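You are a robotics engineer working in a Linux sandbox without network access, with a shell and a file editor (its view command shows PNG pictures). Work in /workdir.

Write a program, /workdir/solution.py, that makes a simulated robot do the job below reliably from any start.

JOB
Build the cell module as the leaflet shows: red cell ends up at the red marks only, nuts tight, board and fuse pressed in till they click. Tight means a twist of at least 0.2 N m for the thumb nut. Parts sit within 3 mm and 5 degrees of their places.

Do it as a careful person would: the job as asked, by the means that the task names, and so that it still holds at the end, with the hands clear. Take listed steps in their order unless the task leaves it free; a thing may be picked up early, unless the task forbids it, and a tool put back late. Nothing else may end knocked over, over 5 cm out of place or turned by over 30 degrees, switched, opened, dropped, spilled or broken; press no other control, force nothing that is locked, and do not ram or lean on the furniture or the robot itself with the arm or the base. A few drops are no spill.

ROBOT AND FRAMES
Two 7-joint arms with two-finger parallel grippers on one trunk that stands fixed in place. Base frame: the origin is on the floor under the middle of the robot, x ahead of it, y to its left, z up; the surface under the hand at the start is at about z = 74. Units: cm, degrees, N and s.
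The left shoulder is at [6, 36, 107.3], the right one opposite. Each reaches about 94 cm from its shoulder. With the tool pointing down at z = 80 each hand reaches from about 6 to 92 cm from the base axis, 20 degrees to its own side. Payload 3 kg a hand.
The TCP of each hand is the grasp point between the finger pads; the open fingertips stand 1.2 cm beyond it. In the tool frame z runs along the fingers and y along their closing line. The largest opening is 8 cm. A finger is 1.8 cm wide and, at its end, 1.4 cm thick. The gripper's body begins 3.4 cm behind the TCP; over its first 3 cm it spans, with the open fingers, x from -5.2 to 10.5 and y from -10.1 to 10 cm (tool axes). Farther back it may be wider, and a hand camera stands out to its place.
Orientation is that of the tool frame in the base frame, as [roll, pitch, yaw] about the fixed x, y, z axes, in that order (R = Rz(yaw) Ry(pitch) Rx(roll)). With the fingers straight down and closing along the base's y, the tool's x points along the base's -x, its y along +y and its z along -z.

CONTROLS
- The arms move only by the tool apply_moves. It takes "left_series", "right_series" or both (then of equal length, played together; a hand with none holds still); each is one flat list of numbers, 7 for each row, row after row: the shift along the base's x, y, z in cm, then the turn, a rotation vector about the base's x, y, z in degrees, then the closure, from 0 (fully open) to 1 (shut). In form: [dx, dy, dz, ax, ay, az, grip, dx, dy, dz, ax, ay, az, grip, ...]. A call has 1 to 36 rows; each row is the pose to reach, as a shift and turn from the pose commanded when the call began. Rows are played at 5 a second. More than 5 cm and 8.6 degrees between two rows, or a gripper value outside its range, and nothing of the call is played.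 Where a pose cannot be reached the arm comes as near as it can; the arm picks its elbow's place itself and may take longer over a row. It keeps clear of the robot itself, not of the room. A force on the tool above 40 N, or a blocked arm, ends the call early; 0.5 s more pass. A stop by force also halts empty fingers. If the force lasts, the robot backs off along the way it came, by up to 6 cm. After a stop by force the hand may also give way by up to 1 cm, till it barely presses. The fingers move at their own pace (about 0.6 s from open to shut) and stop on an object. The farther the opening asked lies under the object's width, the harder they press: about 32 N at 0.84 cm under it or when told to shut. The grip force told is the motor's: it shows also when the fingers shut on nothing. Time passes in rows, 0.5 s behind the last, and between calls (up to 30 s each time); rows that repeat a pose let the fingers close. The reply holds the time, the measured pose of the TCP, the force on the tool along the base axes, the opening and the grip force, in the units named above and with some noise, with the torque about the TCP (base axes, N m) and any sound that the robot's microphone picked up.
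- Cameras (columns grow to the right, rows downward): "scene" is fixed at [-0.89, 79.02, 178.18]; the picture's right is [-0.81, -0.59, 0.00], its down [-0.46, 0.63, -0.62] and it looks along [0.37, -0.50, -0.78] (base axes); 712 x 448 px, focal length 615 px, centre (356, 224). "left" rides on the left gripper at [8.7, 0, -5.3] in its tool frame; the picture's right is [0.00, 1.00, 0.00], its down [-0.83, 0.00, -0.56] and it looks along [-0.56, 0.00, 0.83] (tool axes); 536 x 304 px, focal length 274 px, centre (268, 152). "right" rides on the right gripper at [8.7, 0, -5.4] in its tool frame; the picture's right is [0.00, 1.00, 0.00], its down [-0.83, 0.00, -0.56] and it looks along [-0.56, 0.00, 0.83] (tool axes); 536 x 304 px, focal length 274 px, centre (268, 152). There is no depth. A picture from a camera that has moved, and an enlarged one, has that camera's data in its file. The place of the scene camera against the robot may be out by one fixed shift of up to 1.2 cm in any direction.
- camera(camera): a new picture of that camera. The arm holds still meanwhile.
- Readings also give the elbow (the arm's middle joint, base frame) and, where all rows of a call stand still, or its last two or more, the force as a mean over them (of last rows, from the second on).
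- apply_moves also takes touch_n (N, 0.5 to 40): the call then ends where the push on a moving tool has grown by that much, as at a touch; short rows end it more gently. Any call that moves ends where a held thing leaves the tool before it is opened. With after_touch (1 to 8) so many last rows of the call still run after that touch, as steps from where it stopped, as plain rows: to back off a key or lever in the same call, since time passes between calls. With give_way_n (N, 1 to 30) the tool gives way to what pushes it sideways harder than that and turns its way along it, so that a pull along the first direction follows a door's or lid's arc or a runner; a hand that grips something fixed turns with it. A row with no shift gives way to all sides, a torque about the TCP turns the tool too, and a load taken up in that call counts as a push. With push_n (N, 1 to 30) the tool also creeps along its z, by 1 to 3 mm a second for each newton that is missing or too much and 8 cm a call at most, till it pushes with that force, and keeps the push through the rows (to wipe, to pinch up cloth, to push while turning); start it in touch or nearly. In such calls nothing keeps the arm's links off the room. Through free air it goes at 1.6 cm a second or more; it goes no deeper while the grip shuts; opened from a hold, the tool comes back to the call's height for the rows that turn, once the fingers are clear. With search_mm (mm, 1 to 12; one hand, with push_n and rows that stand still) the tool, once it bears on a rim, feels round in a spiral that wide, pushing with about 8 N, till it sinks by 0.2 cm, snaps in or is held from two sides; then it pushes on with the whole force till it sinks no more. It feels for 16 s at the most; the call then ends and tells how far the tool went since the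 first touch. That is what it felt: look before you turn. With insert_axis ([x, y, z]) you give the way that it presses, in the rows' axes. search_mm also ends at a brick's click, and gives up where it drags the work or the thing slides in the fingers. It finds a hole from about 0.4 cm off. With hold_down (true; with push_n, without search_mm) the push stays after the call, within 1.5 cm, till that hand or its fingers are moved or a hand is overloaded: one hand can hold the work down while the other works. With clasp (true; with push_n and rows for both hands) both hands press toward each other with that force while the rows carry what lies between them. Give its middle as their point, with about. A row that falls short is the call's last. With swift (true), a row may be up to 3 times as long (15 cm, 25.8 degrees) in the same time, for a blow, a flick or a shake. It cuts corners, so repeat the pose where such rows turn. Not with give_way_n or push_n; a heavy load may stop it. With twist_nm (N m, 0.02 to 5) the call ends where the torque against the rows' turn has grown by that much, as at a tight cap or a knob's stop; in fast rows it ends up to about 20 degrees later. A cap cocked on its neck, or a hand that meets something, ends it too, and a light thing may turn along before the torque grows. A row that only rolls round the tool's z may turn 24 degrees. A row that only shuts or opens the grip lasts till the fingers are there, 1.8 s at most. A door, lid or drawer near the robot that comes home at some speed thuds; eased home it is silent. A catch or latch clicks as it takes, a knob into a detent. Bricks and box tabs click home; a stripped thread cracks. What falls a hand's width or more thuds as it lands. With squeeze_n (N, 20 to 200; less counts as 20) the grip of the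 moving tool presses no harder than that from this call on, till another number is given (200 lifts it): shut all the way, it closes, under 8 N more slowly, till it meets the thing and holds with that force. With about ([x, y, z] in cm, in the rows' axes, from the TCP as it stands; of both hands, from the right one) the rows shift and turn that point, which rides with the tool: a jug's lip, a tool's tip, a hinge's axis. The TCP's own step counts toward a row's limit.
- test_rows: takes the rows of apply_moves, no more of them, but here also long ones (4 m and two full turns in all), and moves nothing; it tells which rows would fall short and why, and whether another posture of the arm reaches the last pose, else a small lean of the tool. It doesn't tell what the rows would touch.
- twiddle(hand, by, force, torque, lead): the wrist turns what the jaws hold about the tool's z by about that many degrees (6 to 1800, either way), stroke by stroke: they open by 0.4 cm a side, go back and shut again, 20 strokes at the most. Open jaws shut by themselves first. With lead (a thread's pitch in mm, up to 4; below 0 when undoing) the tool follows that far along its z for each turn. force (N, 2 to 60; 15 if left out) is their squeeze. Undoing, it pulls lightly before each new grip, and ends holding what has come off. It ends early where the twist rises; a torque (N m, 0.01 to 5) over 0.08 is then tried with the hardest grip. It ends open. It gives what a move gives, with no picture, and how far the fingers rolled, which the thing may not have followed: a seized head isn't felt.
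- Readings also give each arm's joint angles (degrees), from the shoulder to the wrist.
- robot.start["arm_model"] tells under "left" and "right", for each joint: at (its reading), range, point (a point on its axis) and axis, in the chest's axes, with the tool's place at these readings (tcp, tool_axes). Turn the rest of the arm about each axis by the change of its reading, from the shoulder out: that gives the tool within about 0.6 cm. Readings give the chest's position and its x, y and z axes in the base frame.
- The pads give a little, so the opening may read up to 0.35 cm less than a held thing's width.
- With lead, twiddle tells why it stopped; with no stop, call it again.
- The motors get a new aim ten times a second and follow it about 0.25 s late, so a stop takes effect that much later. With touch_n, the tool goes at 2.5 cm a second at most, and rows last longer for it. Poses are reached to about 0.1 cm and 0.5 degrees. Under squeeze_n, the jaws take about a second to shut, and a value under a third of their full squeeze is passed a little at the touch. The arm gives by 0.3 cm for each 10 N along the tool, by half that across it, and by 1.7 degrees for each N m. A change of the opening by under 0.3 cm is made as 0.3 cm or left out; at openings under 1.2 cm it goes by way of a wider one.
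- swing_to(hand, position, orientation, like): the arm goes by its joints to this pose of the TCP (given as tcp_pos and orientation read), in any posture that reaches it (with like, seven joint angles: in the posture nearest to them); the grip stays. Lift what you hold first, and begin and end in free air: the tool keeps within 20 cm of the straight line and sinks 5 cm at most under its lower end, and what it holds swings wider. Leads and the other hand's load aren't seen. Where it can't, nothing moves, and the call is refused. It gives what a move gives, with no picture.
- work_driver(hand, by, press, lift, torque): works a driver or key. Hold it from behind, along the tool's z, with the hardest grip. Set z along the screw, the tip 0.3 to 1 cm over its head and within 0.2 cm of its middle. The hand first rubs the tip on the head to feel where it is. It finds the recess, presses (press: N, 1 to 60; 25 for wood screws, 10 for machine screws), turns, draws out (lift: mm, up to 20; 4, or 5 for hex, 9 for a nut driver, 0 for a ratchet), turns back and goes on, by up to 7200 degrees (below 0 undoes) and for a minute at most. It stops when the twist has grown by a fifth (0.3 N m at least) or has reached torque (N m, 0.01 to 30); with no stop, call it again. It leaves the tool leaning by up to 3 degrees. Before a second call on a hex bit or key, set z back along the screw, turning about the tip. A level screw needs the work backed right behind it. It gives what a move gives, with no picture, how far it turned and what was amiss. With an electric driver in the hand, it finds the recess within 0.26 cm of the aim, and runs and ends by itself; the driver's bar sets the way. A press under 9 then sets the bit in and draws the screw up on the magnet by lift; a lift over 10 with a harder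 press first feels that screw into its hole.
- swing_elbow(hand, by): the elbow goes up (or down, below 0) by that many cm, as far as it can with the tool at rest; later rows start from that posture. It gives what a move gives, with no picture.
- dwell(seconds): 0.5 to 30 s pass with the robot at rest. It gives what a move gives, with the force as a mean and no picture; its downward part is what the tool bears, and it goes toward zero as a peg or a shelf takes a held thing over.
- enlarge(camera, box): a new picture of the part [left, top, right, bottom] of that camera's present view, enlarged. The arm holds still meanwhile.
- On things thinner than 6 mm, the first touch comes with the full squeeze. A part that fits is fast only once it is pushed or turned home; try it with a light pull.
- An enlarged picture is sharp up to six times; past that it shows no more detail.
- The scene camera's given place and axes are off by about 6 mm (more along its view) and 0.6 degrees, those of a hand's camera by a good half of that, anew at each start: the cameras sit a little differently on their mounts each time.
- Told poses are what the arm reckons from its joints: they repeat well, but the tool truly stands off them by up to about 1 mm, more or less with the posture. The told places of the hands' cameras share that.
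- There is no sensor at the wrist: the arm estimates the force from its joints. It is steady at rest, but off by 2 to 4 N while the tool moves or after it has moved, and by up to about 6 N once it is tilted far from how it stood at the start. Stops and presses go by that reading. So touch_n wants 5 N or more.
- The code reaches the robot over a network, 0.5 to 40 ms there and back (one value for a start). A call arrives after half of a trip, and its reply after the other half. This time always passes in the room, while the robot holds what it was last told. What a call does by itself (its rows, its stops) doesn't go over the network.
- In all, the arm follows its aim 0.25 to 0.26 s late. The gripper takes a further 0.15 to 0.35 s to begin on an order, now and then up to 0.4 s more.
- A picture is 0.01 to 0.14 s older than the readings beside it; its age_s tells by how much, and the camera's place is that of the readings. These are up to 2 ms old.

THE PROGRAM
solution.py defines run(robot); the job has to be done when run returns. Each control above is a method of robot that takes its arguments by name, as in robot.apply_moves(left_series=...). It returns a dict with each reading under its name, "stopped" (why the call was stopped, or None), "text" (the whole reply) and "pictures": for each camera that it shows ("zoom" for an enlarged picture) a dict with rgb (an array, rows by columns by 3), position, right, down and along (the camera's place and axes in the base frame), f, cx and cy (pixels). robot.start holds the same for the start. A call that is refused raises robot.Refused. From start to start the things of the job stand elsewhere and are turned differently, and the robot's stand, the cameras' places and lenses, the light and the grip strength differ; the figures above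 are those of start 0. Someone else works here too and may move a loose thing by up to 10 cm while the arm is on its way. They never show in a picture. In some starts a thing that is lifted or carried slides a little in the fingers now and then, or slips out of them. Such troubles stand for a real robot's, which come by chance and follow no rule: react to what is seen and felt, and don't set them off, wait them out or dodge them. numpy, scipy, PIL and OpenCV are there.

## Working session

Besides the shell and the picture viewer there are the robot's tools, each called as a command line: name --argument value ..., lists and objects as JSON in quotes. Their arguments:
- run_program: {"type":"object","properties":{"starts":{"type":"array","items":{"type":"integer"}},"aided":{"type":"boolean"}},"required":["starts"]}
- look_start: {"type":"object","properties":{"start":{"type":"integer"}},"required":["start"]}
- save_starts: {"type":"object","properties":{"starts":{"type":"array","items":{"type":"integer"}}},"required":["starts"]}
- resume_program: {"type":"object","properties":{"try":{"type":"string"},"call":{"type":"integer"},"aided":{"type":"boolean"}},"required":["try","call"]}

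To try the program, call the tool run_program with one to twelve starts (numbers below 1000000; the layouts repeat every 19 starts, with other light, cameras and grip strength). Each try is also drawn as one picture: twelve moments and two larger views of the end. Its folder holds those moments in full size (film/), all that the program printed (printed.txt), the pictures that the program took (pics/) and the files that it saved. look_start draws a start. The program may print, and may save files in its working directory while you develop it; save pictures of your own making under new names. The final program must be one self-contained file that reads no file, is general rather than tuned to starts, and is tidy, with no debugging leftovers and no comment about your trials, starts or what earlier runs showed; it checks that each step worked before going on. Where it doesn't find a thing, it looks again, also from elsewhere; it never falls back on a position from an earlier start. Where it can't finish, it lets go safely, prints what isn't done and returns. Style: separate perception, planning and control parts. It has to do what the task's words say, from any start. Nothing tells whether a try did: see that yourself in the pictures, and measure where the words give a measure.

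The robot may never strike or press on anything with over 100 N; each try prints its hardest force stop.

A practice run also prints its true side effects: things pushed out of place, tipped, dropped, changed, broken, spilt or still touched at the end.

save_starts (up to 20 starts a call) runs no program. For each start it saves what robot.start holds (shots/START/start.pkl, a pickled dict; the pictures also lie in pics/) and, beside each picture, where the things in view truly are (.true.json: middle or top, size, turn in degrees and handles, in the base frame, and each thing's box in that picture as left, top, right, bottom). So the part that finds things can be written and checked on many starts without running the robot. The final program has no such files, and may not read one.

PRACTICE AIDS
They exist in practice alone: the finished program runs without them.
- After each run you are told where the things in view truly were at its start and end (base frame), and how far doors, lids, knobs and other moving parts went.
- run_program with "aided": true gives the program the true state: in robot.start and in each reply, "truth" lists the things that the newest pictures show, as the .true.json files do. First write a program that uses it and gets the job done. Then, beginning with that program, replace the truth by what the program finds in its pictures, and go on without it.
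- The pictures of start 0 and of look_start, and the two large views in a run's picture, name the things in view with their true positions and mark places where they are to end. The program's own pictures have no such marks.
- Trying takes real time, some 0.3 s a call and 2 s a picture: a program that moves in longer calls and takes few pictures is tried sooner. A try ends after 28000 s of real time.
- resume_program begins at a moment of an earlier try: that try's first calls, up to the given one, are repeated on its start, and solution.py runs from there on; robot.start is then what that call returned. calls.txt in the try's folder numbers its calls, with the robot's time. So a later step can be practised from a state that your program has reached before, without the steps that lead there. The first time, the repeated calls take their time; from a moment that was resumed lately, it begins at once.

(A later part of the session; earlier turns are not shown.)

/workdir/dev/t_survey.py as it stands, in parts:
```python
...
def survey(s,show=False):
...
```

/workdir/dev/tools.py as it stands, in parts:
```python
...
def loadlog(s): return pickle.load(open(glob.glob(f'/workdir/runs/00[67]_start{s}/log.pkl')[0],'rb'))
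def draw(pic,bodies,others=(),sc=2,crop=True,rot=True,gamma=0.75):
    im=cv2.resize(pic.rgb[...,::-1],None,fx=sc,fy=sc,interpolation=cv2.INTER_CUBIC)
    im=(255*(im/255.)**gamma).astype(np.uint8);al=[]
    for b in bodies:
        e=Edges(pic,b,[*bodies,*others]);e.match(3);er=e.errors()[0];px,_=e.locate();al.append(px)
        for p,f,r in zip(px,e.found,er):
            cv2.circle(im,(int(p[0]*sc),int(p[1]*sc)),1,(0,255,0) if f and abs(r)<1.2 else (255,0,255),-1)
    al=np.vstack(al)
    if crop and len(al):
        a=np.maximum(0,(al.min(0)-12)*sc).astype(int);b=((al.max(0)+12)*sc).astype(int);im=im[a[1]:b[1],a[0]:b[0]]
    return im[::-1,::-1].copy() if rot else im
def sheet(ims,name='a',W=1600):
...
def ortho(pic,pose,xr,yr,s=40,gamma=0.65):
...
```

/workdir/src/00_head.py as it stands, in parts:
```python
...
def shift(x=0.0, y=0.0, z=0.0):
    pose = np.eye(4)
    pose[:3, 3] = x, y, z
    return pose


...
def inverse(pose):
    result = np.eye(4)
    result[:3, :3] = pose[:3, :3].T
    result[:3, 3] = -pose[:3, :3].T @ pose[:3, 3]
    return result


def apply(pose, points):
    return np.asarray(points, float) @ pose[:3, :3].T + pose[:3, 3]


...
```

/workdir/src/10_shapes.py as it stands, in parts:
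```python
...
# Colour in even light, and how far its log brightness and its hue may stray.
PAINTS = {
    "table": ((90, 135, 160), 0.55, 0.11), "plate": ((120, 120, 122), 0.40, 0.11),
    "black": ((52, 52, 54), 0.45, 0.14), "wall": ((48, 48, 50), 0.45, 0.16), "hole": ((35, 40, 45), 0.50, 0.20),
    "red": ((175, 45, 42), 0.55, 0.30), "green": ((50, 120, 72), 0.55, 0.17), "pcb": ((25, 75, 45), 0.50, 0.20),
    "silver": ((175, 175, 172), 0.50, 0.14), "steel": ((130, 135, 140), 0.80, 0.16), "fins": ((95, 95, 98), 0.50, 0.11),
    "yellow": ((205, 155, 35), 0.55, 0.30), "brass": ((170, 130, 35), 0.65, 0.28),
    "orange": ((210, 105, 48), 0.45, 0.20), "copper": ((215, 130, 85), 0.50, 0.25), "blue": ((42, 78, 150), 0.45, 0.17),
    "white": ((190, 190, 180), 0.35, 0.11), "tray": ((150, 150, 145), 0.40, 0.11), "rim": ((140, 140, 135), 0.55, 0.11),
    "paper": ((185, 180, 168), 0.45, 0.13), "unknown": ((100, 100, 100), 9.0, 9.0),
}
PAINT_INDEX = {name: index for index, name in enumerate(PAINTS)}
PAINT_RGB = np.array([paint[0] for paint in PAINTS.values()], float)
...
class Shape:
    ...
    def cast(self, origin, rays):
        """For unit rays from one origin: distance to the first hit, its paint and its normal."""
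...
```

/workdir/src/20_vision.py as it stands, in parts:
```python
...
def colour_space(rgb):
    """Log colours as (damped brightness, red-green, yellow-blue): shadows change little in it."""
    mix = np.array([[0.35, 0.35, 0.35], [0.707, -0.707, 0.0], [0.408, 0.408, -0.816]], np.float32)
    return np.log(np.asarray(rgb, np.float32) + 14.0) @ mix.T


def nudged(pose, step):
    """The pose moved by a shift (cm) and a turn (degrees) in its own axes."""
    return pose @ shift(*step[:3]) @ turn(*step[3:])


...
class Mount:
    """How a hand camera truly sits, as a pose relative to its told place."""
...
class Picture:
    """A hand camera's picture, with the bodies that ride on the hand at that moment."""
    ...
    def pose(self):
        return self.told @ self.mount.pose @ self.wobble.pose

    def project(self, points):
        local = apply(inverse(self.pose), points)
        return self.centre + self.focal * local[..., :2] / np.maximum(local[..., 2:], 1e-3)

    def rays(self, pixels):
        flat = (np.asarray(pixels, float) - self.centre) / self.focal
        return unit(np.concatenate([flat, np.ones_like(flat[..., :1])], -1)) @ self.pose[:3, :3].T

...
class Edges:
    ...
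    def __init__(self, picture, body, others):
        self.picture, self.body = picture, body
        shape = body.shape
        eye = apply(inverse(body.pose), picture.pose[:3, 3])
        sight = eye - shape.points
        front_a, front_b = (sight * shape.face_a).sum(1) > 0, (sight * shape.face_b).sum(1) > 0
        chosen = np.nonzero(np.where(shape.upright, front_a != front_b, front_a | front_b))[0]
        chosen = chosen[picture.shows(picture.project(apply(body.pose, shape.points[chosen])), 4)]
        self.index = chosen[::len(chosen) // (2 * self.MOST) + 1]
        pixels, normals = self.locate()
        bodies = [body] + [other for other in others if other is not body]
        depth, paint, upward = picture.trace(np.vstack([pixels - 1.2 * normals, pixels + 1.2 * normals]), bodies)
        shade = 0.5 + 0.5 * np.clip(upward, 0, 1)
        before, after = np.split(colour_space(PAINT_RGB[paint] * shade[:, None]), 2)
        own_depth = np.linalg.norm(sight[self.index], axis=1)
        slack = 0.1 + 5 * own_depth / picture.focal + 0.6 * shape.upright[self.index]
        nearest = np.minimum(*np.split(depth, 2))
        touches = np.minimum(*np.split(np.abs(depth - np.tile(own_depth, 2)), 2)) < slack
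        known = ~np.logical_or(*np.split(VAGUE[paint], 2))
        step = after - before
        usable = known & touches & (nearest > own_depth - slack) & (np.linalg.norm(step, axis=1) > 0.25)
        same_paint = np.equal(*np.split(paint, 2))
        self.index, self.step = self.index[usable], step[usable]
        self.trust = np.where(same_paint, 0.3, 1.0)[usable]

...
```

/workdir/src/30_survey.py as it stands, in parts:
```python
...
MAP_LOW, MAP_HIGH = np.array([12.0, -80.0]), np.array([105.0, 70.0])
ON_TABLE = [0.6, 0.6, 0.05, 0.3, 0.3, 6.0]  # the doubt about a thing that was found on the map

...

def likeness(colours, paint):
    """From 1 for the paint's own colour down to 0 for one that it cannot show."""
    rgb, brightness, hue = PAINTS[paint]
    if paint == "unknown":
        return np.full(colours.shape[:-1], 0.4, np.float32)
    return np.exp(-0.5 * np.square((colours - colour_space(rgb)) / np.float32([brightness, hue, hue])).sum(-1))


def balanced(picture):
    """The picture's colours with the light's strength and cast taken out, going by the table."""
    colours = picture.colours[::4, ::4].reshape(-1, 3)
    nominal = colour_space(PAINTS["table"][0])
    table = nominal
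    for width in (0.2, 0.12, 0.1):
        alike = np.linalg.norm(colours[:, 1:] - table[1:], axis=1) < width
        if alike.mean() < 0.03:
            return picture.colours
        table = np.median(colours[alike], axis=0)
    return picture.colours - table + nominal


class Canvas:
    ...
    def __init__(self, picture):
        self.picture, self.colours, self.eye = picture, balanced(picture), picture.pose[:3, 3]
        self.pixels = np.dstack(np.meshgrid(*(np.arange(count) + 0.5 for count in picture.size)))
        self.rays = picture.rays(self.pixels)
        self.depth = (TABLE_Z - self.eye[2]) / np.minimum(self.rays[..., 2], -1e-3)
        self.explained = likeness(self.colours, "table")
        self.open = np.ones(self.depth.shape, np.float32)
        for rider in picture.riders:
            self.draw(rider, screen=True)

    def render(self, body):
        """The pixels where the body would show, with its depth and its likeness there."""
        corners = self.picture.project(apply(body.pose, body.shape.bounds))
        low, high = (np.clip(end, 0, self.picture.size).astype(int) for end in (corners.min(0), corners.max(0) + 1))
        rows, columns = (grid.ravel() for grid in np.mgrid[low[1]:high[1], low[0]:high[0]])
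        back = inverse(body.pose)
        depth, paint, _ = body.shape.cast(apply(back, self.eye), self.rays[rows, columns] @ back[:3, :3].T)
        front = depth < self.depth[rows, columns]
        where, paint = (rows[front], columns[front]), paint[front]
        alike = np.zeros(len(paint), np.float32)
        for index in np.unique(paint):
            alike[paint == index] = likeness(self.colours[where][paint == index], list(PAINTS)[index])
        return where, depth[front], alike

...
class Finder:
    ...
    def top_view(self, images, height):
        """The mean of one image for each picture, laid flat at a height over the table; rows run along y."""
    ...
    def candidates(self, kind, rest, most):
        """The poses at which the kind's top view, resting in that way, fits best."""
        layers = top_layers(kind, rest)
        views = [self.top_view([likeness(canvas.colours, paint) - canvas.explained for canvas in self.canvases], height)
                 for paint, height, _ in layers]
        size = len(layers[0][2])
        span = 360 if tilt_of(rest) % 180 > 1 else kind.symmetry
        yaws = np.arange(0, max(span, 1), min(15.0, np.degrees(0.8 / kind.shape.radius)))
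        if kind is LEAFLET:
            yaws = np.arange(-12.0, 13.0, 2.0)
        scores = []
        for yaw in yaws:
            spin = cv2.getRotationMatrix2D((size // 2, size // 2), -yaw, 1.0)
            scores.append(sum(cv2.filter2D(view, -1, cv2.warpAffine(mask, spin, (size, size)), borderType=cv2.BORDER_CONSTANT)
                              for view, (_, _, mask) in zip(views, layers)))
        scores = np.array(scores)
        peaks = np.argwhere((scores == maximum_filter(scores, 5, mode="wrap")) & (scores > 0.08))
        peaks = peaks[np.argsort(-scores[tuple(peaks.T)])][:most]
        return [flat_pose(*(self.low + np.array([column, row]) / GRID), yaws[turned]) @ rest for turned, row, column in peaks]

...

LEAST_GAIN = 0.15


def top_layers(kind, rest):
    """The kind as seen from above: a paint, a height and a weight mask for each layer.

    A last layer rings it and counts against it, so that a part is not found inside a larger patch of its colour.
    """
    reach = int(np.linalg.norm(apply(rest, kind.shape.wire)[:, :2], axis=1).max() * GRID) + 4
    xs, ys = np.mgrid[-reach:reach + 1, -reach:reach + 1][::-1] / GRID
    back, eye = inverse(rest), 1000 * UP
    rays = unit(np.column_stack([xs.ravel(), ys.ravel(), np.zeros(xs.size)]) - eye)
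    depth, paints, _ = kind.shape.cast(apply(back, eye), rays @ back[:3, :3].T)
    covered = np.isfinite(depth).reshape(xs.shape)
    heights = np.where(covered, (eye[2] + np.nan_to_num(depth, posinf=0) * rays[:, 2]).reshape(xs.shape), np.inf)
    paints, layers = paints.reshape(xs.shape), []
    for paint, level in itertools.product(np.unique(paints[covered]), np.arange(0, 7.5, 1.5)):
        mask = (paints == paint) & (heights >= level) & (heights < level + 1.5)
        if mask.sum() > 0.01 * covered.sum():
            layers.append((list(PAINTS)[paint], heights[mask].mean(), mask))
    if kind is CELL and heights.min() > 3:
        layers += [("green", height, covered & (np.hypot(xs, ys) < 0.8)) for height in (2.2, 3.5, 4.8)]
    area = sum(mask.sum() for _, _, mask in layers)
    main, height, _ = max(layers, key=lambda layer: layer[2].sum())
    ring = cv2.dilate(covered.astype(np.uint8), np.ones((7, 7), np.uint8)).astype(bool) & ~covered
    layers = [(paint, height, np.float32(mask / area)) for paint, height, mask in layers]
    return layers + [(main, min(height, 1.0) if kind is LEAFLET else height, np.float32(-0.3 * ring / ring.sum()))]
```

View /workdir/v/a.png

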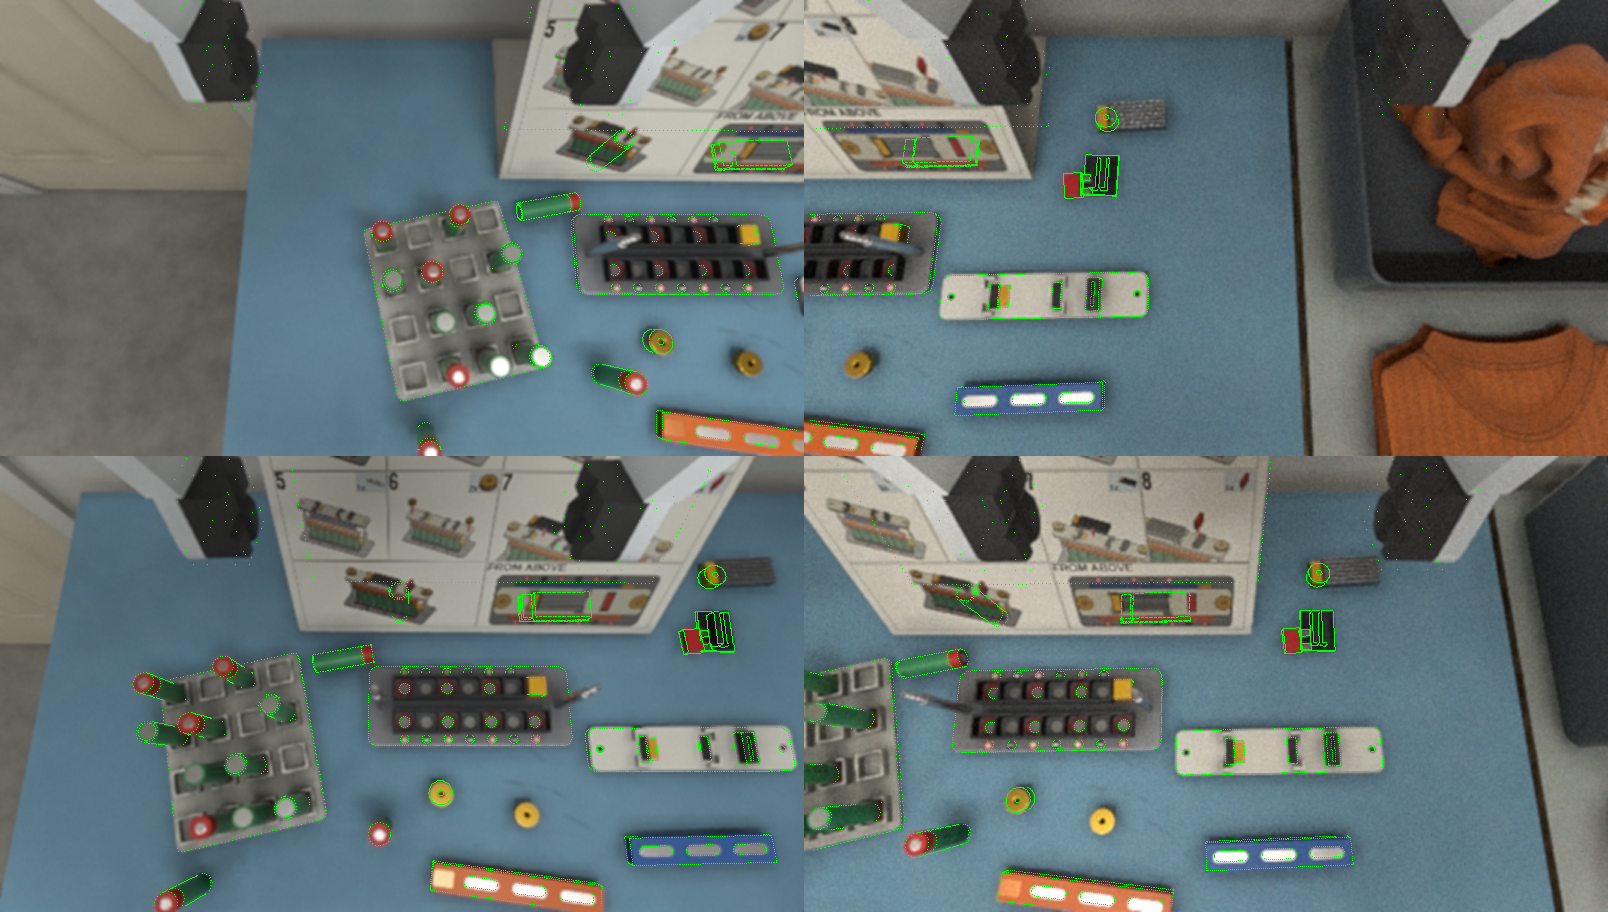

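```bash
cd /workdir; python3 - <<'E'
p='/workdir/src/30_survey.py';s=open(p).read()
s=s.replace('''    ring = cv2.dilate(covered.astype(np.uint8), np.ones((7, 7), np.uint8)).astype(bool) & ~covered
''','''    ring = cv2.dilate(np.uint8(heights < 7.5), np.ones((7, 7), np.uint8)).astype(bool) & ~covered
''').replace('''(main, min(height, 1.0) if kind is LEAFLET else height, np.float32(-0.3 * ring / ring.sum()))''','''(main, 0.0 if kind is LEAFLET else height, np.float32(-(1.0 if kind is LEAFLET else 0.3) * ring / ring.sum()))''')
open(p,'w').write(s)
E
cat > dev/t_col.py <<'E'
__name__='x';exec(open('/workdir/dev/t_survey.py').read())
from collections import defaultdict
D=defaultdict(list)
for s in range(0,19):
    pics,F,out=survey(s);log,tr=loadlog(s)
    B=[(k.name,b) for k,v in out.items() for b in v]
    for c in F.canvases:
        for name,b in B:
            back=inverse(b.pose);cr=c.picture.project(apply(b.pose,b.shape.bounds));lo,hi=(np.clip(e,0,c.picture.size).astype(int) for e in(cr.min(0),cr.max(0)+1))
            r,q=(g.ravel() for g in np.mgrid[lo[1]:hi[1],lo[0]:hi[0]])
            d,p,n=b.shape.cast(apply(back,c.eye),c.rays[r,q]@back[:3,:3].T);ok=np.isfinite(d)&(np.abs(d-c.depth[r,q])<1e-3);up=n@b.pose[2,:3]>.6
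            for i in np.unique(p[ok]):
                for u in(0,1):
                    m=ok&(p==i)&(up==u)
                    if m.any(): D[(name,list(PAINTS)[i],u)].append(c.colours[r[m],q[m]][::max(1,m.sum()//200)])
pickle.dump(dict(D),open('/tmp/col.pkl','wb'))
mix=np.array([[0.35,0.35,0.35],[0.707,-0.707,0.0],[0.408,0.408,-0.816]])
for k in sorted(D):
    a=np.vstack(D[k])
    if len(a)<150: continue
    m=np.median(a,0);print(k,len(a),(np.exp(np.linalg.solve(mix,m))-14).round(),((np.percentile(a,84,0)-np.percentile(a,16,0))/2).round(2),likeness(a,k[1]).mean().round(2))
E
python3 dev/t_col.py
```

```text
0 [ 28. -51.] [78. 53.] t9 cells 11 up 5 dn 5 err [4.1 4.2] yaw 0 le1:0.45 ba1:0.38 tr1:0.41 cl1:0.57 lo1:0.32 sh1:0.25 ce11:0.18 bo1:0.57 fu1:0.32 fu1:0.40 nu2:0.23
1 [ 35. -50.] [84. 53.] t9 cells 13 up 7 dn 6 err [0.2 0.4] yaw 0 le1:0.40 ba1:0.34 tr1:0.37 cl1:0.53 lo1:0.47 sh1:0.45 ce13:0.18 bo1:0.50 fu1:0.47 fu1:0.43 nu2:0.22
2 [ 30. -60.] [84. 43.] t10 cells 13 up 6 dn 6 err [0.4 0.4] yaw 0 le1:0.43 ba1:0.33 tr1:0.44 cl1:0.58 lo1:0.47 sh1:0.48 ce13:0.22 bo1:0.62 fu1:0.59 fu1:0.52 nu2:0.28
3 [ 28. -64.] [78. 38.] t10 cells 13 up 6 dn 6 err [0.3 0.3] yaw 0 le1:0.40 ba1:0.29 tr1:0.37 cl1:0.55 lo1:0.42 sh1:0.37 ce13:0.27 bo1:0.46 fu1:0.69 fu1:0.54 nu2:0.28
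4 [ 40. -51.] [84. 53.] t9 cells 13 up 7 dn 6 err [0.2 0.2] yaw 0 le1:0.37 ba1:0.34 tr1:0.36 cl1:0.55 lo1:0.48 sh1:0.47 ce13:0.24 bo1:0.42 fu1:0.29 fu1:0.35 nu2:0.24
5 [ 40. -50.] [84. 54.] t9 cells 13 up 7 dn 6 err [0.2 0.2] yaw 0 le1:0.31 ba1:0.29 tr1:0.33 cl1:0.45 lo1:0.46 sh1:0.44 ce13:0.26 bo1:0.33 fu1:0.30 fu1:0.35 nu2:0.20
6 [ 40. -50.] [84. 54.] t9 cells 13 up 7 dn 6 err [0.2 0.3] yaw 0 le1:0.25 ba1:0.26 tr1:0.35 cl1:0.54 lo1:0.49 sh1:0.39 ce13:0.27 bo1:0.34 fu1:0.25 fu1:0.42 nu2:0.26
7 [ 40. -50.] [84. 53.] t9 cells 13 up 6 dn 6 err [0.3 5.2] yaw 0 le1:0.34 ba1:0.27 tr1:0.36 cl1:0.53 lo1:0.52 sh1:0.51 ce13:0.30 bo1:0.32 fu1:0.32 fu0:0.00 nu2:0.28
8 [ 35. -60.] [84. 43.] t9 cells 13 up 7 dn 6 err [0.3 0.4] yaw 0 le1:0.38 ba1:0.28 tr1:0.38 cl1:0.52 lo1:0.44 sh1:0.40 ce13:0.22 bo1:0.37 fu1:0.29 fu1:0.35 nu2:0.24
9 [ 35. -60.] [84. 43.] t9 cells 13 up 7 dn 6 err [0.3 0.3] yaw 0 le1:0.36 ba1:0.29 tr1:0.40 cl1:0.52 lo1:0.46 sh1:0.40 ce13:0.24 bo1:0.36 fu1:0.30 fu1:0.36 nu2:0.24
10 [ 30. -51.] [84. 53.] t9 cells 12 up 7 dn 5 err [0.3 3.9] yaw 0 le1:0.41 ba1:0.33 tr1:0.42 cl1:0.55 lo1:0.43 sh1:0.42 ce12:0.20 bo1:0.70 fu1:0.66 fu1:0.49 nu2:0.26
11 [ 35. -60.] [84. 43.] t9 cells 13 up 6 dn 6 err [0.3 0.3] yaw 0 le1:0.41 ba1:0.34 tr1:0.43 cl1:0.58 lo1:0.47 sh1:0.41 ce13:0.24 bo1:0.38 fu1:0.37 fu1:0.47 nu2:0.23
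12 [ 40. -65.] [84. 38.] t9 cells 13 up 6 dn 6 err [0.3 0.6] yaw 0 le1:0.35 ba1:0.28 tr1:0.36 cl1:0.49 lo1:0.52 sh1:0.46 ce13:0.29 bo1:0.39 fu1:0.44 fu0:0.00 nu2:0.23
13 [ 35. -50.] [84. 53.] t11 cells 13 up 7 dn 6 err [0.4 0.5] yaw 0 le1:0.40 ba1:0.34 tr1:0.40 cl1:0.55 lo1:0.46 sh1:0.47 ce13:0.20 bo1:0.38 fu1:0.27 fu1:0.39 nu2:0.30
14 [ 28. -54.] [78. 48.] t12 cells 13 up 7 dn 6 err [0.3 0.3] yaw 0 le1:0.44 ba1:0.34 tr1:0.42 cl1:0.59 lo1:0.40 sh1:0.46 ce13:0.24 bo1:0.57 fu1:0.58 fu1:0.50 nu2:0.22
15 [ 30. -55.] [83. 48.] t12 cells 13 up 6 dn 6 err [0.2 0.4] yaw 0 le1:0.43 ba1:0.38 tr1:0.44 cl1:0.56 lo1:0.43 sh1:0.50 ce13:0.26 bo1:0.65 fu1:0.65 fu1:0.43 nu2:0.29
16 [ 39. -65.] [84. 39.] t12 cells 13 up 7 dn 6 err [0.6 0.6] yaw 0 le1:0.34 ba1:0.28 tr1:0.37 cl1:0.52 lo1:0.48 sh1:0.52 ce13:0.26 bo1:0.27 fu1:0.36 fu1:0.43 nu2:0.21
17 [ 30. -50.] [84. 54.] t13 cells 13 up 6 dn 6 err [0.2 0.2] yaw 0 le1:0.44 ba1:0.33 tr1:0.36 cl1:0.54 lo1:0.36 sh1:0.47 ce13:0.22 bo1:0.59 fu1:0.45 fu1:0.44 nu2:0.27
18 [ 40. -60.] [84. 43.] t13 cells 12 up 4 dn 7 err [0.6 9.8] yaw 0 le1:0.35 ba1:0.29 tr1:0.34 cl1:0.50 lo1:0.46 sh1:0.55 ce12:0.31 bo1:0.26 fu1:0.33 fu1:0.46 nu2:0.28
('base', 'black', 1) 7673 [76. 86. 91.] [0.42 0.01 0.02] 0.45
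('base', 'plate', 0) 9962 [ 69.  95. 111.] [0.23 0.03 0.03] 0.05
('base', 'plate', 1) 15770 [79. 90. 96.] [0.29 0.03 0.03] 0.36
('base', 'red', 1) 19874 [71. 52. 54.] [0.45 0.13 0.09] 0.05
('base', 'steel', 0) 22615 [ 81.  95. 104.] [0.33 0.06 0.07] 0.55
('base', 'steel', 1) 3550 [111. 125. 132.] [0.22 0.04 0.05] 0.75
('base', 'wall', 0) 16734 [26. 30. 32.] [0.46 0.06 0.05] 0.46
('base', 'wall', 1) 17567 [47. 54. 57.] [0.22 0.03 0.02] 0.73
('base', 'yellow', 0) 2626 [75. 65. 27.] [0.31 0.05 0.41] 0.15
('base', 'yellow', 1) 7989 [177. 154.  48.] [0.13 0.01 0.18] 0.57
('board', 'fins', 0) 3932 [54. 69. 77.] [0.25 0.09 0.12] 0.25
('board', 'fins', 1) 9128 [79. 90. 93.] [0.18 0.02 0.04] 0.64
('board', 'pcb', 0) 503 [52. 78. 91.] [0.2  0.02 0.04] 0.08
('board', 'pcb', 1) 1043 [47. 68. 71.] [0.22 0.11 0.23] 0.08
('board', 'yellow', 0) 934 [77. 72. 31.] [0.26 0.08 0.38] 0.18
('board', 'yellow', 1) 2297 [151. 132.  46.] [0.16 0.05 0.43] 0.46
('cell', 'green', 0) 138969 [42. 85. 64.] [0.21 0.15 0.07] 0.42
('cell', 'green', 1) 23740 [ 73. 126.  99.] [0.17 0.15 0.03] 0.44
('cell', 'red', 0) 24350 [84. 50. 44.] [0.24 0.33 0.2 ] 0.28
('cell', 'red', 1) 34735 [150.  66.  64.] [0.17 0.16 0.12] 0.41
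('cell', 'silver', 0) 1511 [ 81. 115.  98.] [0.27 0.34 0.2 ] 0.12
('cell', 'silver', 1) 41102 [128. 143. 137.] [0.16 0.09 0.03] 0.58
('clamp bar', 'black', 0) 4539 [52. 59. 59.] [0.61 0.01 0.03] 0.48
('clamp bar', 'black', 1) 14225 [48. 55. 55.] [0.28 0.02 0.03] 0.66
('clamp bar', 'hole', 1) 2369 [45. 51. 52.] [0.63 0.02 0.04] 0.56
('clamp bar', 'white', 0) 12500 [103. 120. 123.] [0.26 0.04 0.06] 0.21
('clamp bar', 'white', 1) 11450 [170. 189. 187.] [0.09 0.01 0.01] 0.61
('clamp bar', 'yellow', 1) 3893 [164. 144.  60.] [0.15 0.03 0.3 ] 0.39
('fuse', 'red', 0) 1770 [82. 47. 55.] [0.33 0.28 0.18] 0.15
('fuse', 'red', 1) 5179 [141.  47.  50.] [0.1  0.15 0.1 ] 0.6
('fuse', 'silver', 1) 1618 [102. 114. 116.] [0.2  0.08 0.07] 0.42
('fuse stand', 'black', 0) 4455 [48. 55. 59.] [0.4  0.03 0.06] 0.51
('fuse stand', 'black', 1) 7820 [44. 50. 53.] [0.32 0.04 0.06] 0.53
('leaflet', 'paper', 0) 15424 [145. 160. 158.] [0.41 0.01 0.03] 0.45
('leaflet', 'unknown', 0) 882 [64. 82. 88.] [0.13 0.04 0.05] 0.4
('leaflet', 'unknown', 1) 7540 [89. 98. 94.] [0.14 0.02 0.03] 0.4
('long strip', 'copper', 1) 6091 [166. 110.  68.] [0.31 0.05 0.07] 0.72
('long strip', 'orange', 0) 6555 [88. 59. 46.] [0.31 0.13 0.25] 0.06
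('long strip', 'orange', 1) 13172 [179. 108.  65.] [0.11 0.06 0.17] 0.4
('long strip', 'silver', 0) 194 [173. 128. 103.] [0.22 0.08 0.14] 0.22
('long strip', 'silver', 1) 17874 [167. 175. 173.] [0.25 0.07 0.08] 0.72
('nut', 'brass', 0) 6952 [63. 81. 74.] [0.32 0.09 0.32] 0.05
('nut', 'brass', 1) 23063 [134. 119.  48.] [0.26 0.05 0.24] 0.42
('nut', 'hole', 1) 1634 [83. 70. 20.] [0.63 0.07 0.28] 0.0
('short strip', 'blue', 0) 5695 [ 33.  63. 100.] [0.32 0.06 0.11] 0.4
('short strip', 'blue', 1) 11846 [ 56.  97. 156.] [0.08 0.05 0.07] 0.6
('short strip', 'silver', 0) 177 [ 91. 118. 153.] [0.25 0.07 0.12] 0.09
('short strip', 'silver', 1) 16547 [135. 153. 160.] [0.2  0.02 0.07] 0.54
('tray', 'rim', 0) 13799 [ 90. 101.  98.] [0.27 0.01 0.02] 0.53
('tray', 'rim', 1) 12962 [121. 136. 134.] [0.27 0.01 0.02] 0.58
('tray', 'tray', 0) 5297 [ 87. 115. 128.] [0.13 0.04 0.05] 0.05
('tray', 'tray', 1) 13034 [111. 124. 123.] [0.19 0.01 0.01] 0.53
```

```bash
cd /workdir; python3 - <<'E'
p='/workdir/src/10_shapes.py';s=open(p).read()
a=s.index('PAINTS = {');b=s.index('PAINT_INDEX =')
s=s[:a]+'''PAINTS = {
    "table": ((102, 135, 162), 0.55, 0.11), "plate": ((95, 95, 100), 0.45, 0.11),
    "black": ((52, 53, 55), 0.45, 0.12), "wall": ((50, 51, 54), 0.45, 0.14), "hole": ((35, 36, 38), 0.50, 0.20),
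    "red": ((172, 52, 52), 0.50, 0.32), "green": ((66, 130, 88), 0.50, 0.19), "pcb": ((35, 80, 52), 0.50, 0.20),
    "silver": ((175, 173, 171), 0.55, 0.14), "steel": ((125, 130, 136), 0.70, 0.14), "fins": ((89, 90, 93), 0.45, 0.11),
    "yellow": ((198, 150, 40), 0.50, 0.32), "brass": ((168, 124, 36), 0.60, 0.32),
    "orange": ((205, 105, 56), 0.40, 0.20), "copper": ((200, 118, 72), 0.50, 0.22), "blue": ((56, 94, 160), 0.40, 0.15),
    "white": ((192, 189, 185), 0.30, 0.10), "tray": ((130, 128, 126), 0.40, 0.10), "rim": ((140, 139, 137), 0.50, 0.10),
    "paper": ((205, 200, 194), 0.45, 0.12), "unknown": ((100, 100, 100), 9.0, 9.0),
}
'''+s[b:]
open(p,'w').write(s)
p='/workdir/src/20_vision.py';s=open(p).read()
s=s.replace('''def nudged(''','''def shaded(paint, upward):
    """The colour of paints, given by index, on faces whose normals point that far upward."""
    return colour_space(PAINT_RGB[paint] * (0.55 + 0.45 * np.clip(upward, 0, 1))[..., None])


def nudged(''').replace('''        shade = 0.5 + 0.5 * np.clip(upward, 0, 1)
        before, after = np.split(colour_space(PAINT_RGB[paint] * shade[:, None]), 2)
''','''        before, after = np.split(shaded(paint, upward), 2)
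''')
open(p,'w').write(s)
p='/workdir/src/10_shapes.py';s=open(p).read()
s=s.replace('VAGUE =','PAINT_SPREAD = np.array([(brightness, hue, hue) for _, brightness, hue in PAINTS.values()], np.float32)\nVAGUE =')
open(p,'w').write(s)
p='/workdir/src/30_survey.py';s=open(p).read()
a=s.index('def likeness(');b=s.index('def balanced(')
s=s[:a]+'''def likeness(colours, paint, upward=1.0):
    """From 1 for the own colour of a paint, given by index, down to 0 for one that it cannot show."""
    alike = np.exp(-0.5 * np.square((colours - shaded(paint, upward)) / PAINT_SPREAD[paint]).sum(-1))
    return np.where(paint == PAINT_INDEX["unknown"], np.float32(0.4), alike)


'''+s[b:]
s=s.replace('likeness(self.colours, "table")','likeness(self.colours, PAINT_INDEX["table"])')
a=s.index('        depth, paint, _ = body.shape.cast(apply(back, self.eye)');b=s.index('    def draw(')
s=s[:a]+'''        depth, paint, normal = body.shape.cast(apply(back, self.eye), self.rays[rows, columns] @ back[:3, :3].T)
        front = depth < self.depth[rows, columns]
        where = rows[front], columns[front]
        return where, depth[front], likeness(self.colours[where], paint[front], normal[front] @ body.pose[2, :3])

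'''+s[b:]
s=s.replace('''        views = [self.top_view([likeness(canvas.colours, paint) - canvas.explained for canvas in self.canvases], height)
                 for paint, height, _ in layers]
        size = len(layers[0][2])''','''        views = [self.top_view([likeness(canvas.colours, layer.paint, layer.upward) - canvas.explained
                                for canvas in self.canvases], layer.height) for layer in layers]
        size = len(layers[0].weights)''')
s=s.replace('''            scores.append(sum(cv2.filter2D(view, -1, cv2.warpAffine(mask, spin, (size, size)), borderType=cv2.BORDER_CONSTANT)
                              for view, (_, _, mask) in zip(views, layers)))''','''            kernels = [cv2.warpAffine(np.float32(layer.weights), spin, (size, size)) for layer in layers]
            scores.append(sum(cv2.filter2D(view, -1, kernel, borderType=cv2.BORDER_CONSTANT)
                              for view, kernel in zip(views, kernels)))''')
s=s.replace('layers.append((list(PAINTS)[paint], heights[mask].mean(), mask))','layers.append(Layer(paint, 1.0, heights[mask].mean(), mask))')
a=s.index('        layers += [("green"')
s=s[:a]+'''        core = np.hypot(xs, ys) < 0.8
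        layers += [Layer(PAINT_INDEX["green"], 0.0, height, core) for height in (2.2, 3.5, 4.8)]
    area = sum(layer.weights.sum() for layer in layers)
    ring = cv2.dilate(np.uint8(heights < 7.5), np.ones((7, 7), np.uint8)).astype(bool) & ~covered
    against = max(layers, key=lambda layer: layer.weights.sum())._replace(weights=-0.3 * ring / ring.sum())
    if kind is LEAFLET:
        against = against._replace(height=0.0, weights=3 * against.weights)
    return [layer._replace(weights=layer.weights / area) for layer in layers] + [against]
'''
s=s.replace('''LEAST_GAIN = 0.15


def top_layers''','''def top_layers''').replace('''ON_TABLE =''','''LEAST_GAIN = 0.15
Layer = namedtuple("Layer", "paint upward height weights")
ON_TABLE =''').replace('"""The kind as seen from above: a paint, a height and a weight mask for each layer.','"""The kind as seen from above, in layers of one paint and height each.')
open(p,'w').write(s)
E
python3 dev/t_survey.py 0 1 6 7 10 12 16 18
cat > /tmp/t.py <<'E'
exec(open('/workdir/dev/tools.py').read())
log,tr=loadlog(3);M=Mount()
P=[Picture(c,M) for t,sd,c,r in log if sd=='right']
print([p.told[:3,3].round() for p in P])
sheet([ortho(P[0],shift(z=z),(40,95),(-100,-50),s=10) for z in (74,84)]+[p.rgb[::-1,::-1,::-1] for p in P[:2]],W=1110)
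E
python3 /tmp/t.py
```

```text
0 [ 28. -51.] [78. 53.] t11 cells 13 up 6 dn 6 err [0.4 0.4] yaw -1 le1:0.67 ba1:0.54 tr1:0.63 cl1:0.81 lo1:0.50 sh1:0.36 ce13:0.24 bo1:0.61 fu1:0.54 fu1:0.62 nu2:0.34
1 [ 35. -50.] [84. 53.] t11 cells 13 up 7 dn 6 err [0.3 0.3] yaw -1 le1:0.67 ba1:0.53 tr1:0.56 cl1:0.74 lo1:0.65 sh1:0.54 ce13:0.28 bo1:0.56 fu1:0.38 fu1:0.66 nu2:0.19
6 [ 40. -50.] [84. 54.] t11 cells 13 up 7 dn 6 err [0.1 0.2] yaw 0 le1:0.48 ba1:0.41 tr1:0.55 cl1:0.77 lo1:0.64 sh1:0.53 ce13:0.36 bo1:0.60 fu1:0.48 fu1:0.62 nu2:0.39
7 [ 40. -50.] [84. 53.] t11 cells 13 up 7 dn 5 err [0.4 4.1] yaw 1 le1:0.57 ba1:0.39 tr1:0.56 cl1:0.77 lo1:0.67 sh1:0.64 ce13:0.42 bo1:0.52 fu1:0.45 fu1:0.40 nu2:0.40
10 [ 30. -51.] [84. 53.] t12 cells 13 up 7 dn 6 err [0.3 0.3] yaw 0 le1:0.66 ba1:0.50 tr1:0.63 cl1:0.79 lo1:0.62 sh1:0.57 ce13:0.26 bo1:0.61 fu1:0.56 fu1:0.64 nu2:0.34
12 [ 40. -65.] [84. 38.] t11 cells 13 up 6 dn 6 err [0.2 0.6] yaw 0 le1:0.59 ba1:0.49 tr1:0.56 cl1:0.76 lo1:0.71 sh1:0.61 ce13:0.34 bo1:0.59 fu1:0.47 fu0:0.00 nu2:0.36
16 [ 39. -65.] [84. 39.] t12 cells 13 up 7 dn 6 err [0.6 0.6] yaw 0 le1:0.59 ba1:0.50 tr1:0.58 cl1:0.80 lo1:0.70 sh1:0.67 ce13:0.33 bo1:0.51 fu1:0.47 fu1:0.63 nu2:0.34
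18 [ 40. -60.] [84. 43.] t13 cells 12 up 4 dn 7 err [0.5 9.8] yaw 0 le1:0.59 ba1:0.51 tr1:0.52 cl1:0.78 lo1:0.63 sh1:0.68 ce12:0.41 bo1:0.44 fu1:0.42 fu1:0.70 nu2:0.41
[array([ 42., -40., 121.]), array([ 42., -14., 121.]), array([ 45., -14., 101.]), array([ 33., -14.,  94.]), array([ 49., -22., 100.]), array([ 41.,  -4., 100.]), array([ 39., -20., 113.])]
```

View /workdir/v/a.png

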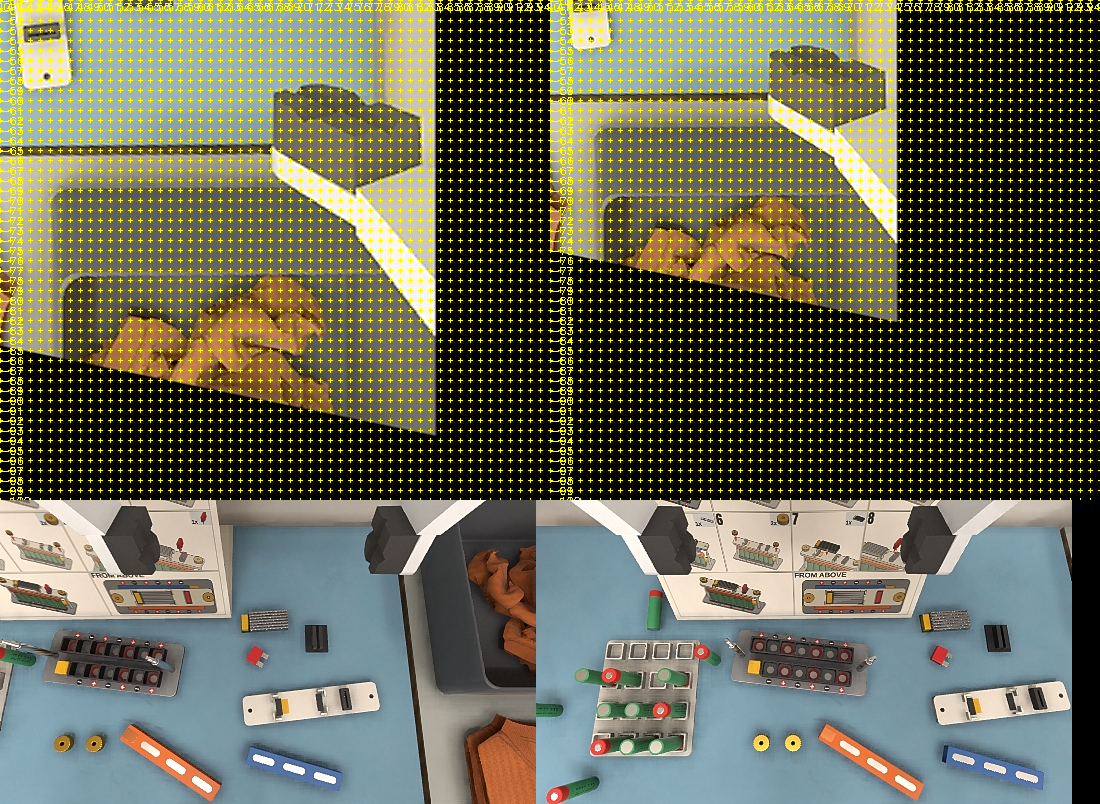

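```bash
cd /workdir
cat > solution.py <<'E'
import time
def run(robot):
    t=time.time()
    for rows in ([0,0,-10,0,0,0,0, 5,-10,-25,0,0,90,0],[0,0,-10,0,0,0,0, 40,0,-25,0,0,0,0, 0,0,0,0,0,0,0],[0,0,0,0,0,90,0, 0,0,0,0,0,170,0, 0,0,0,0,0,-120,0],[0,-40,0,0,0,0,0,0,-60,0,0,0,0,0]):
        r=robot.test_rows(left_series=rows);print({k:v for k,v in r.items() if k!='text' and not k.startswith(('left','right','chest'))},r['text'][:700]);print(time.time()-t)
    print(list(r))
    print({s:[j['range'] for j in robot.start['arm_model'][s]['joints']] if 'joints' in robot.start['arm_model'][s] else robot.start['arm_model'][s] for s in('left',)})
    r=robot.apply_moves(left_series=[0,0,0,0,0,0,.6]);print(r['text'])
    p=robot.camera(camera='left')['pictures']['left'];print({k:v for k,v in p.items() if k!='rgb'})
E
```

```text
(no output)
```

run_program --starts '[1]' --aided true

```text
start 1: the program ran to its end; ended at 1 s after 6 calls; force stops 0; side effects: none; picture: runs/009_start1/film.png
truly, at the start (base frame, cm): battery base middle [54.0, 0.0, 79.4], turned 91.0 degrees; battery cell middle [57.5, 29.0, 77.9], turned 90.0 degrees; battery cell middle [47.5, 25.0, 77.9], turned 137.0 degrees; battery cell middle [62.5, 25.0, 77.9], turned -176.0 degrees; battery cell middle [52.5, 29.0, 77.9], turned -129.0 degrees; battery cell middle [59.1, 43.3, 77.5], turned -158.0 degrees; battery cell middle [57.5, 21.0, 77.9], turned -35.0 degrees; battery cell middle [52.5, 21.0, 77.9], turned 12.0 degrees; battery cell middle [53.5, 43.3, 77.5], turned -65.0 degrees; battery cell middle [47.5, 21.0, 77.9], turned 106.0 degrees; battery cell middle [75.6, 25.3, 77.5], turned 111.0 degrees; battery cell middle [52.5, 25.0, 77.9], turned -160.0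 degrees; battery cell middle [39.1, 20.3, 77.5], turned 106.0 degrees; battery cell middle [57.5, 33.0, 77.9], turned -66.0 degrees; long contact strip middle [42.2, -10.5, 74.7], turned -109.0 degrees; short contact strip middle [48.1, -30.3, 74.7], turned 67.0 degrees
truly, at the end (base frame, cm): battery base middle [54.0, 0.0, 79.4], turned 91.0 degrees; battery cell middle [57.5, 29.0, 77.9], turned 90.0 degrees; battery cell middle [47.5, 25.0, 77.9], turned 137.0 degrees; battery cell middle [62.5, 25.0, 77.9], turned -176.0 degrees; battery cell middle [52.5, 29.0, 77.9], turned -129.0 degrees; battery cell middle [59.1, 43.3, 77.5], turned -158.0 degrees; battery cell middle [57.5, 21.0, 77.9], turned -35.0 degrees; battery cell middle [52.5, 21.0, 77.9], turned 12.0 degrees; battery cell middle [53.5, 43.3, 77.5], turned -65.0 degrees; battery cell middle [47.5, 21.0, 77.9], turned 106.0 degrees; battery cell middle [75.6, 25.3, 77.5], turned 111.0 degrees; battery cell middle [52.5, 25.0, 77.9], turned -160.0 degrees; battery cell middle [39.1, 20.3, 77.5], turned 106.0 degrees; battery cell middle [57.5, 33.0, 77.9], turned -66.0 degrees; long contact strip middle [42.2, -10.5, 74.7], turned -109.0 degrees; short contact strip middle [48.1, -30.3, 74.7], turned 67.0 degrees
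 'tilt': 0, 'foot_top_z': [74.0, 81.0]}, {'name': 'battery cell', 'centre': [57.5, 33.0, 77.9], 'size': [2.1, 2.1, 7.0], 'yaw': -66.0, 'tilt': 180, 'foot_top_z': [74.4, 81.4]}, {'name': 'long contact strip', 'centre': [42.2, -10.5, 74.7], 'size': [17.6, 2.7, 1.4], 'yaw': -109.0, 'tilt': 0, 'foot_top_z': [74.0, 75.4]}, {'name': 'short contact strip', 'centre': [48.1, -30.3, 74.7], 'size': [15.1, 2.7, 1.4], 'yaw': 67.0, 'tilt': 0, 'foot_top_z': [74.0, 75.4]}], 'pictures': {}} left hand would fall short: row 1, 2 (row 1: the arm would meet the other arm; short by 12.5 cm and 0.0 degrees; no clear posture reaches the last pose from here)
1.168452262878418
['stopped', 'text', 'left hand would fall short', 'truth', 'pictures']
{'left': {'at': [11.89, -14.06, 8.32, 130.57, 2.25, 63.35, 18.97], 'range': [[-164.0, 164.0], [-99.0, 99.0], [-164.0, 164.0], [6.0, 174.0], [-164.0, 164.0], [-33.0, 179.0], [-209.0, 119.0]], 'point': [[6.0, 36.0, 0.0], [6.0, 36.0, 0.0], [-1.51, 37.58, 30.65], [5.99, 34.78, 32.64], [41.85, 22.13, 22.79], [41.85, 22.13, 22.79], [50.17, 19.27, 12.09]], 'axis': [[0.0, 0.0, -1.0], [0.206, 0.9786, 0.0], [0.2377, -0.05, -0.9701], [0.3412, 0.9393, 0.0351], [-0.8454, 0.2903, 0.4483], [0.3248, 0.9458, 0.0], [-0.0002, 0.0, 1.0]], 'slides': [False, False, False, False, False, False, False], 'tcp': [50.17, 19.27, 2.09], 'tool_axes': [[-1.0, -0.0002, -0.0002], [-0.0002, 1.0, 0.0], [0.0002, 0.0, -1.0]]}}
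time_s: 1.4
left_tcp_pos: [50.19, 19.27, 109.37]
left_orientation: [180.0, 0.0, -180.0]
left_wrist_force: [0.0, -0.1, 0.1]
left_mean force: [-0.01, -0.03, 0.0]
left_moment: [0.01, -0.01, 0.0]
left_grip_width: 3.23
left_finger_force: 0.1
left_joint angles: [11.9, -14.0, 8.3, 130.6, 2.2, 63.4, 19.0]
left_elbow: [6.0, 34.79, 139.92]
right_tcp_pos: [59.0, -27.4, 105.32]
right_orientation: [-180.0, 0.0, 180.0]
right_wrist_force: [-0.2, 0.0, 0.2]
right_mean force: [-0.2, 0.02, 0.16]
right_moment: [-0.01, -0.02, -0.02]
right_grip_width: 8.0
right_finger_force: 0.0
right_joint angles: [5.3, -0.8, 3.9, 122.2, 0.0, 58.6, 9.1]
right_elbow: [13.7, -34.7, 139.0]
left joints allow a turn about the tool's z of: [230.0, -100.0]
chest position: [0.01, 0.0, 107.3]
chest axes: [[1.0, 0.0, 0.0], [0.0, 1.0, 0.0], [0.0, 0.0, 1.0]]
{'position': array([ 41.37,  19.25, 114.79]), 'right': array([-1.e-03,  1.e+00,  3.e-04]), 'down': array([8.264e-01, 7.000e-04, 5.632e-01]), 'along': array([ 5.632e-01,  8.000e-04, -8.264e-01]), 'f': 273.5, 'cx': 268.0, 'cy': 152.0, 'age_s': 0.086}
```

```bash
cd /workdir; sed -e "s/'truth': \[.*'pictures'/.. 'pictures'/" runs/009_start1/printed.txt | head -9 | cut -c1-900
```

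```text
{'stopped': None, 'every row is in reach': '', .. 'pictures': {}} every row is in reach
0.11217570304870605
{'stopped': None, .. 'pictures': {}} left hand would fall short: row 2, 3 (row 2: the arm is stretched; short by 5.5 cm and 0.0 degrees; another posture of the arm reaches the last pose)
0.45157623291015625
{'stopped': None, .. 'pictures': {}} left hand would fall short: row 2, 3 (row 2: joint 2, 7 at its end (1 is at the shoulder); short by 0.1 cm and 17.0 degrees; another posture of the arm reaches the last pose)
0.8695523738861084
{'stopped': None, .. 'pictures': {}} left hand would fall short: row 1, 2 (row 1: the arm would meet the other arm; short by 12.5 cm and 0.0 degrees; no clear posture reaches the last pose from here)
1.168452262878418
['stopped', 'text', 'left hand would fall short', 'truth', 'pictures']
```

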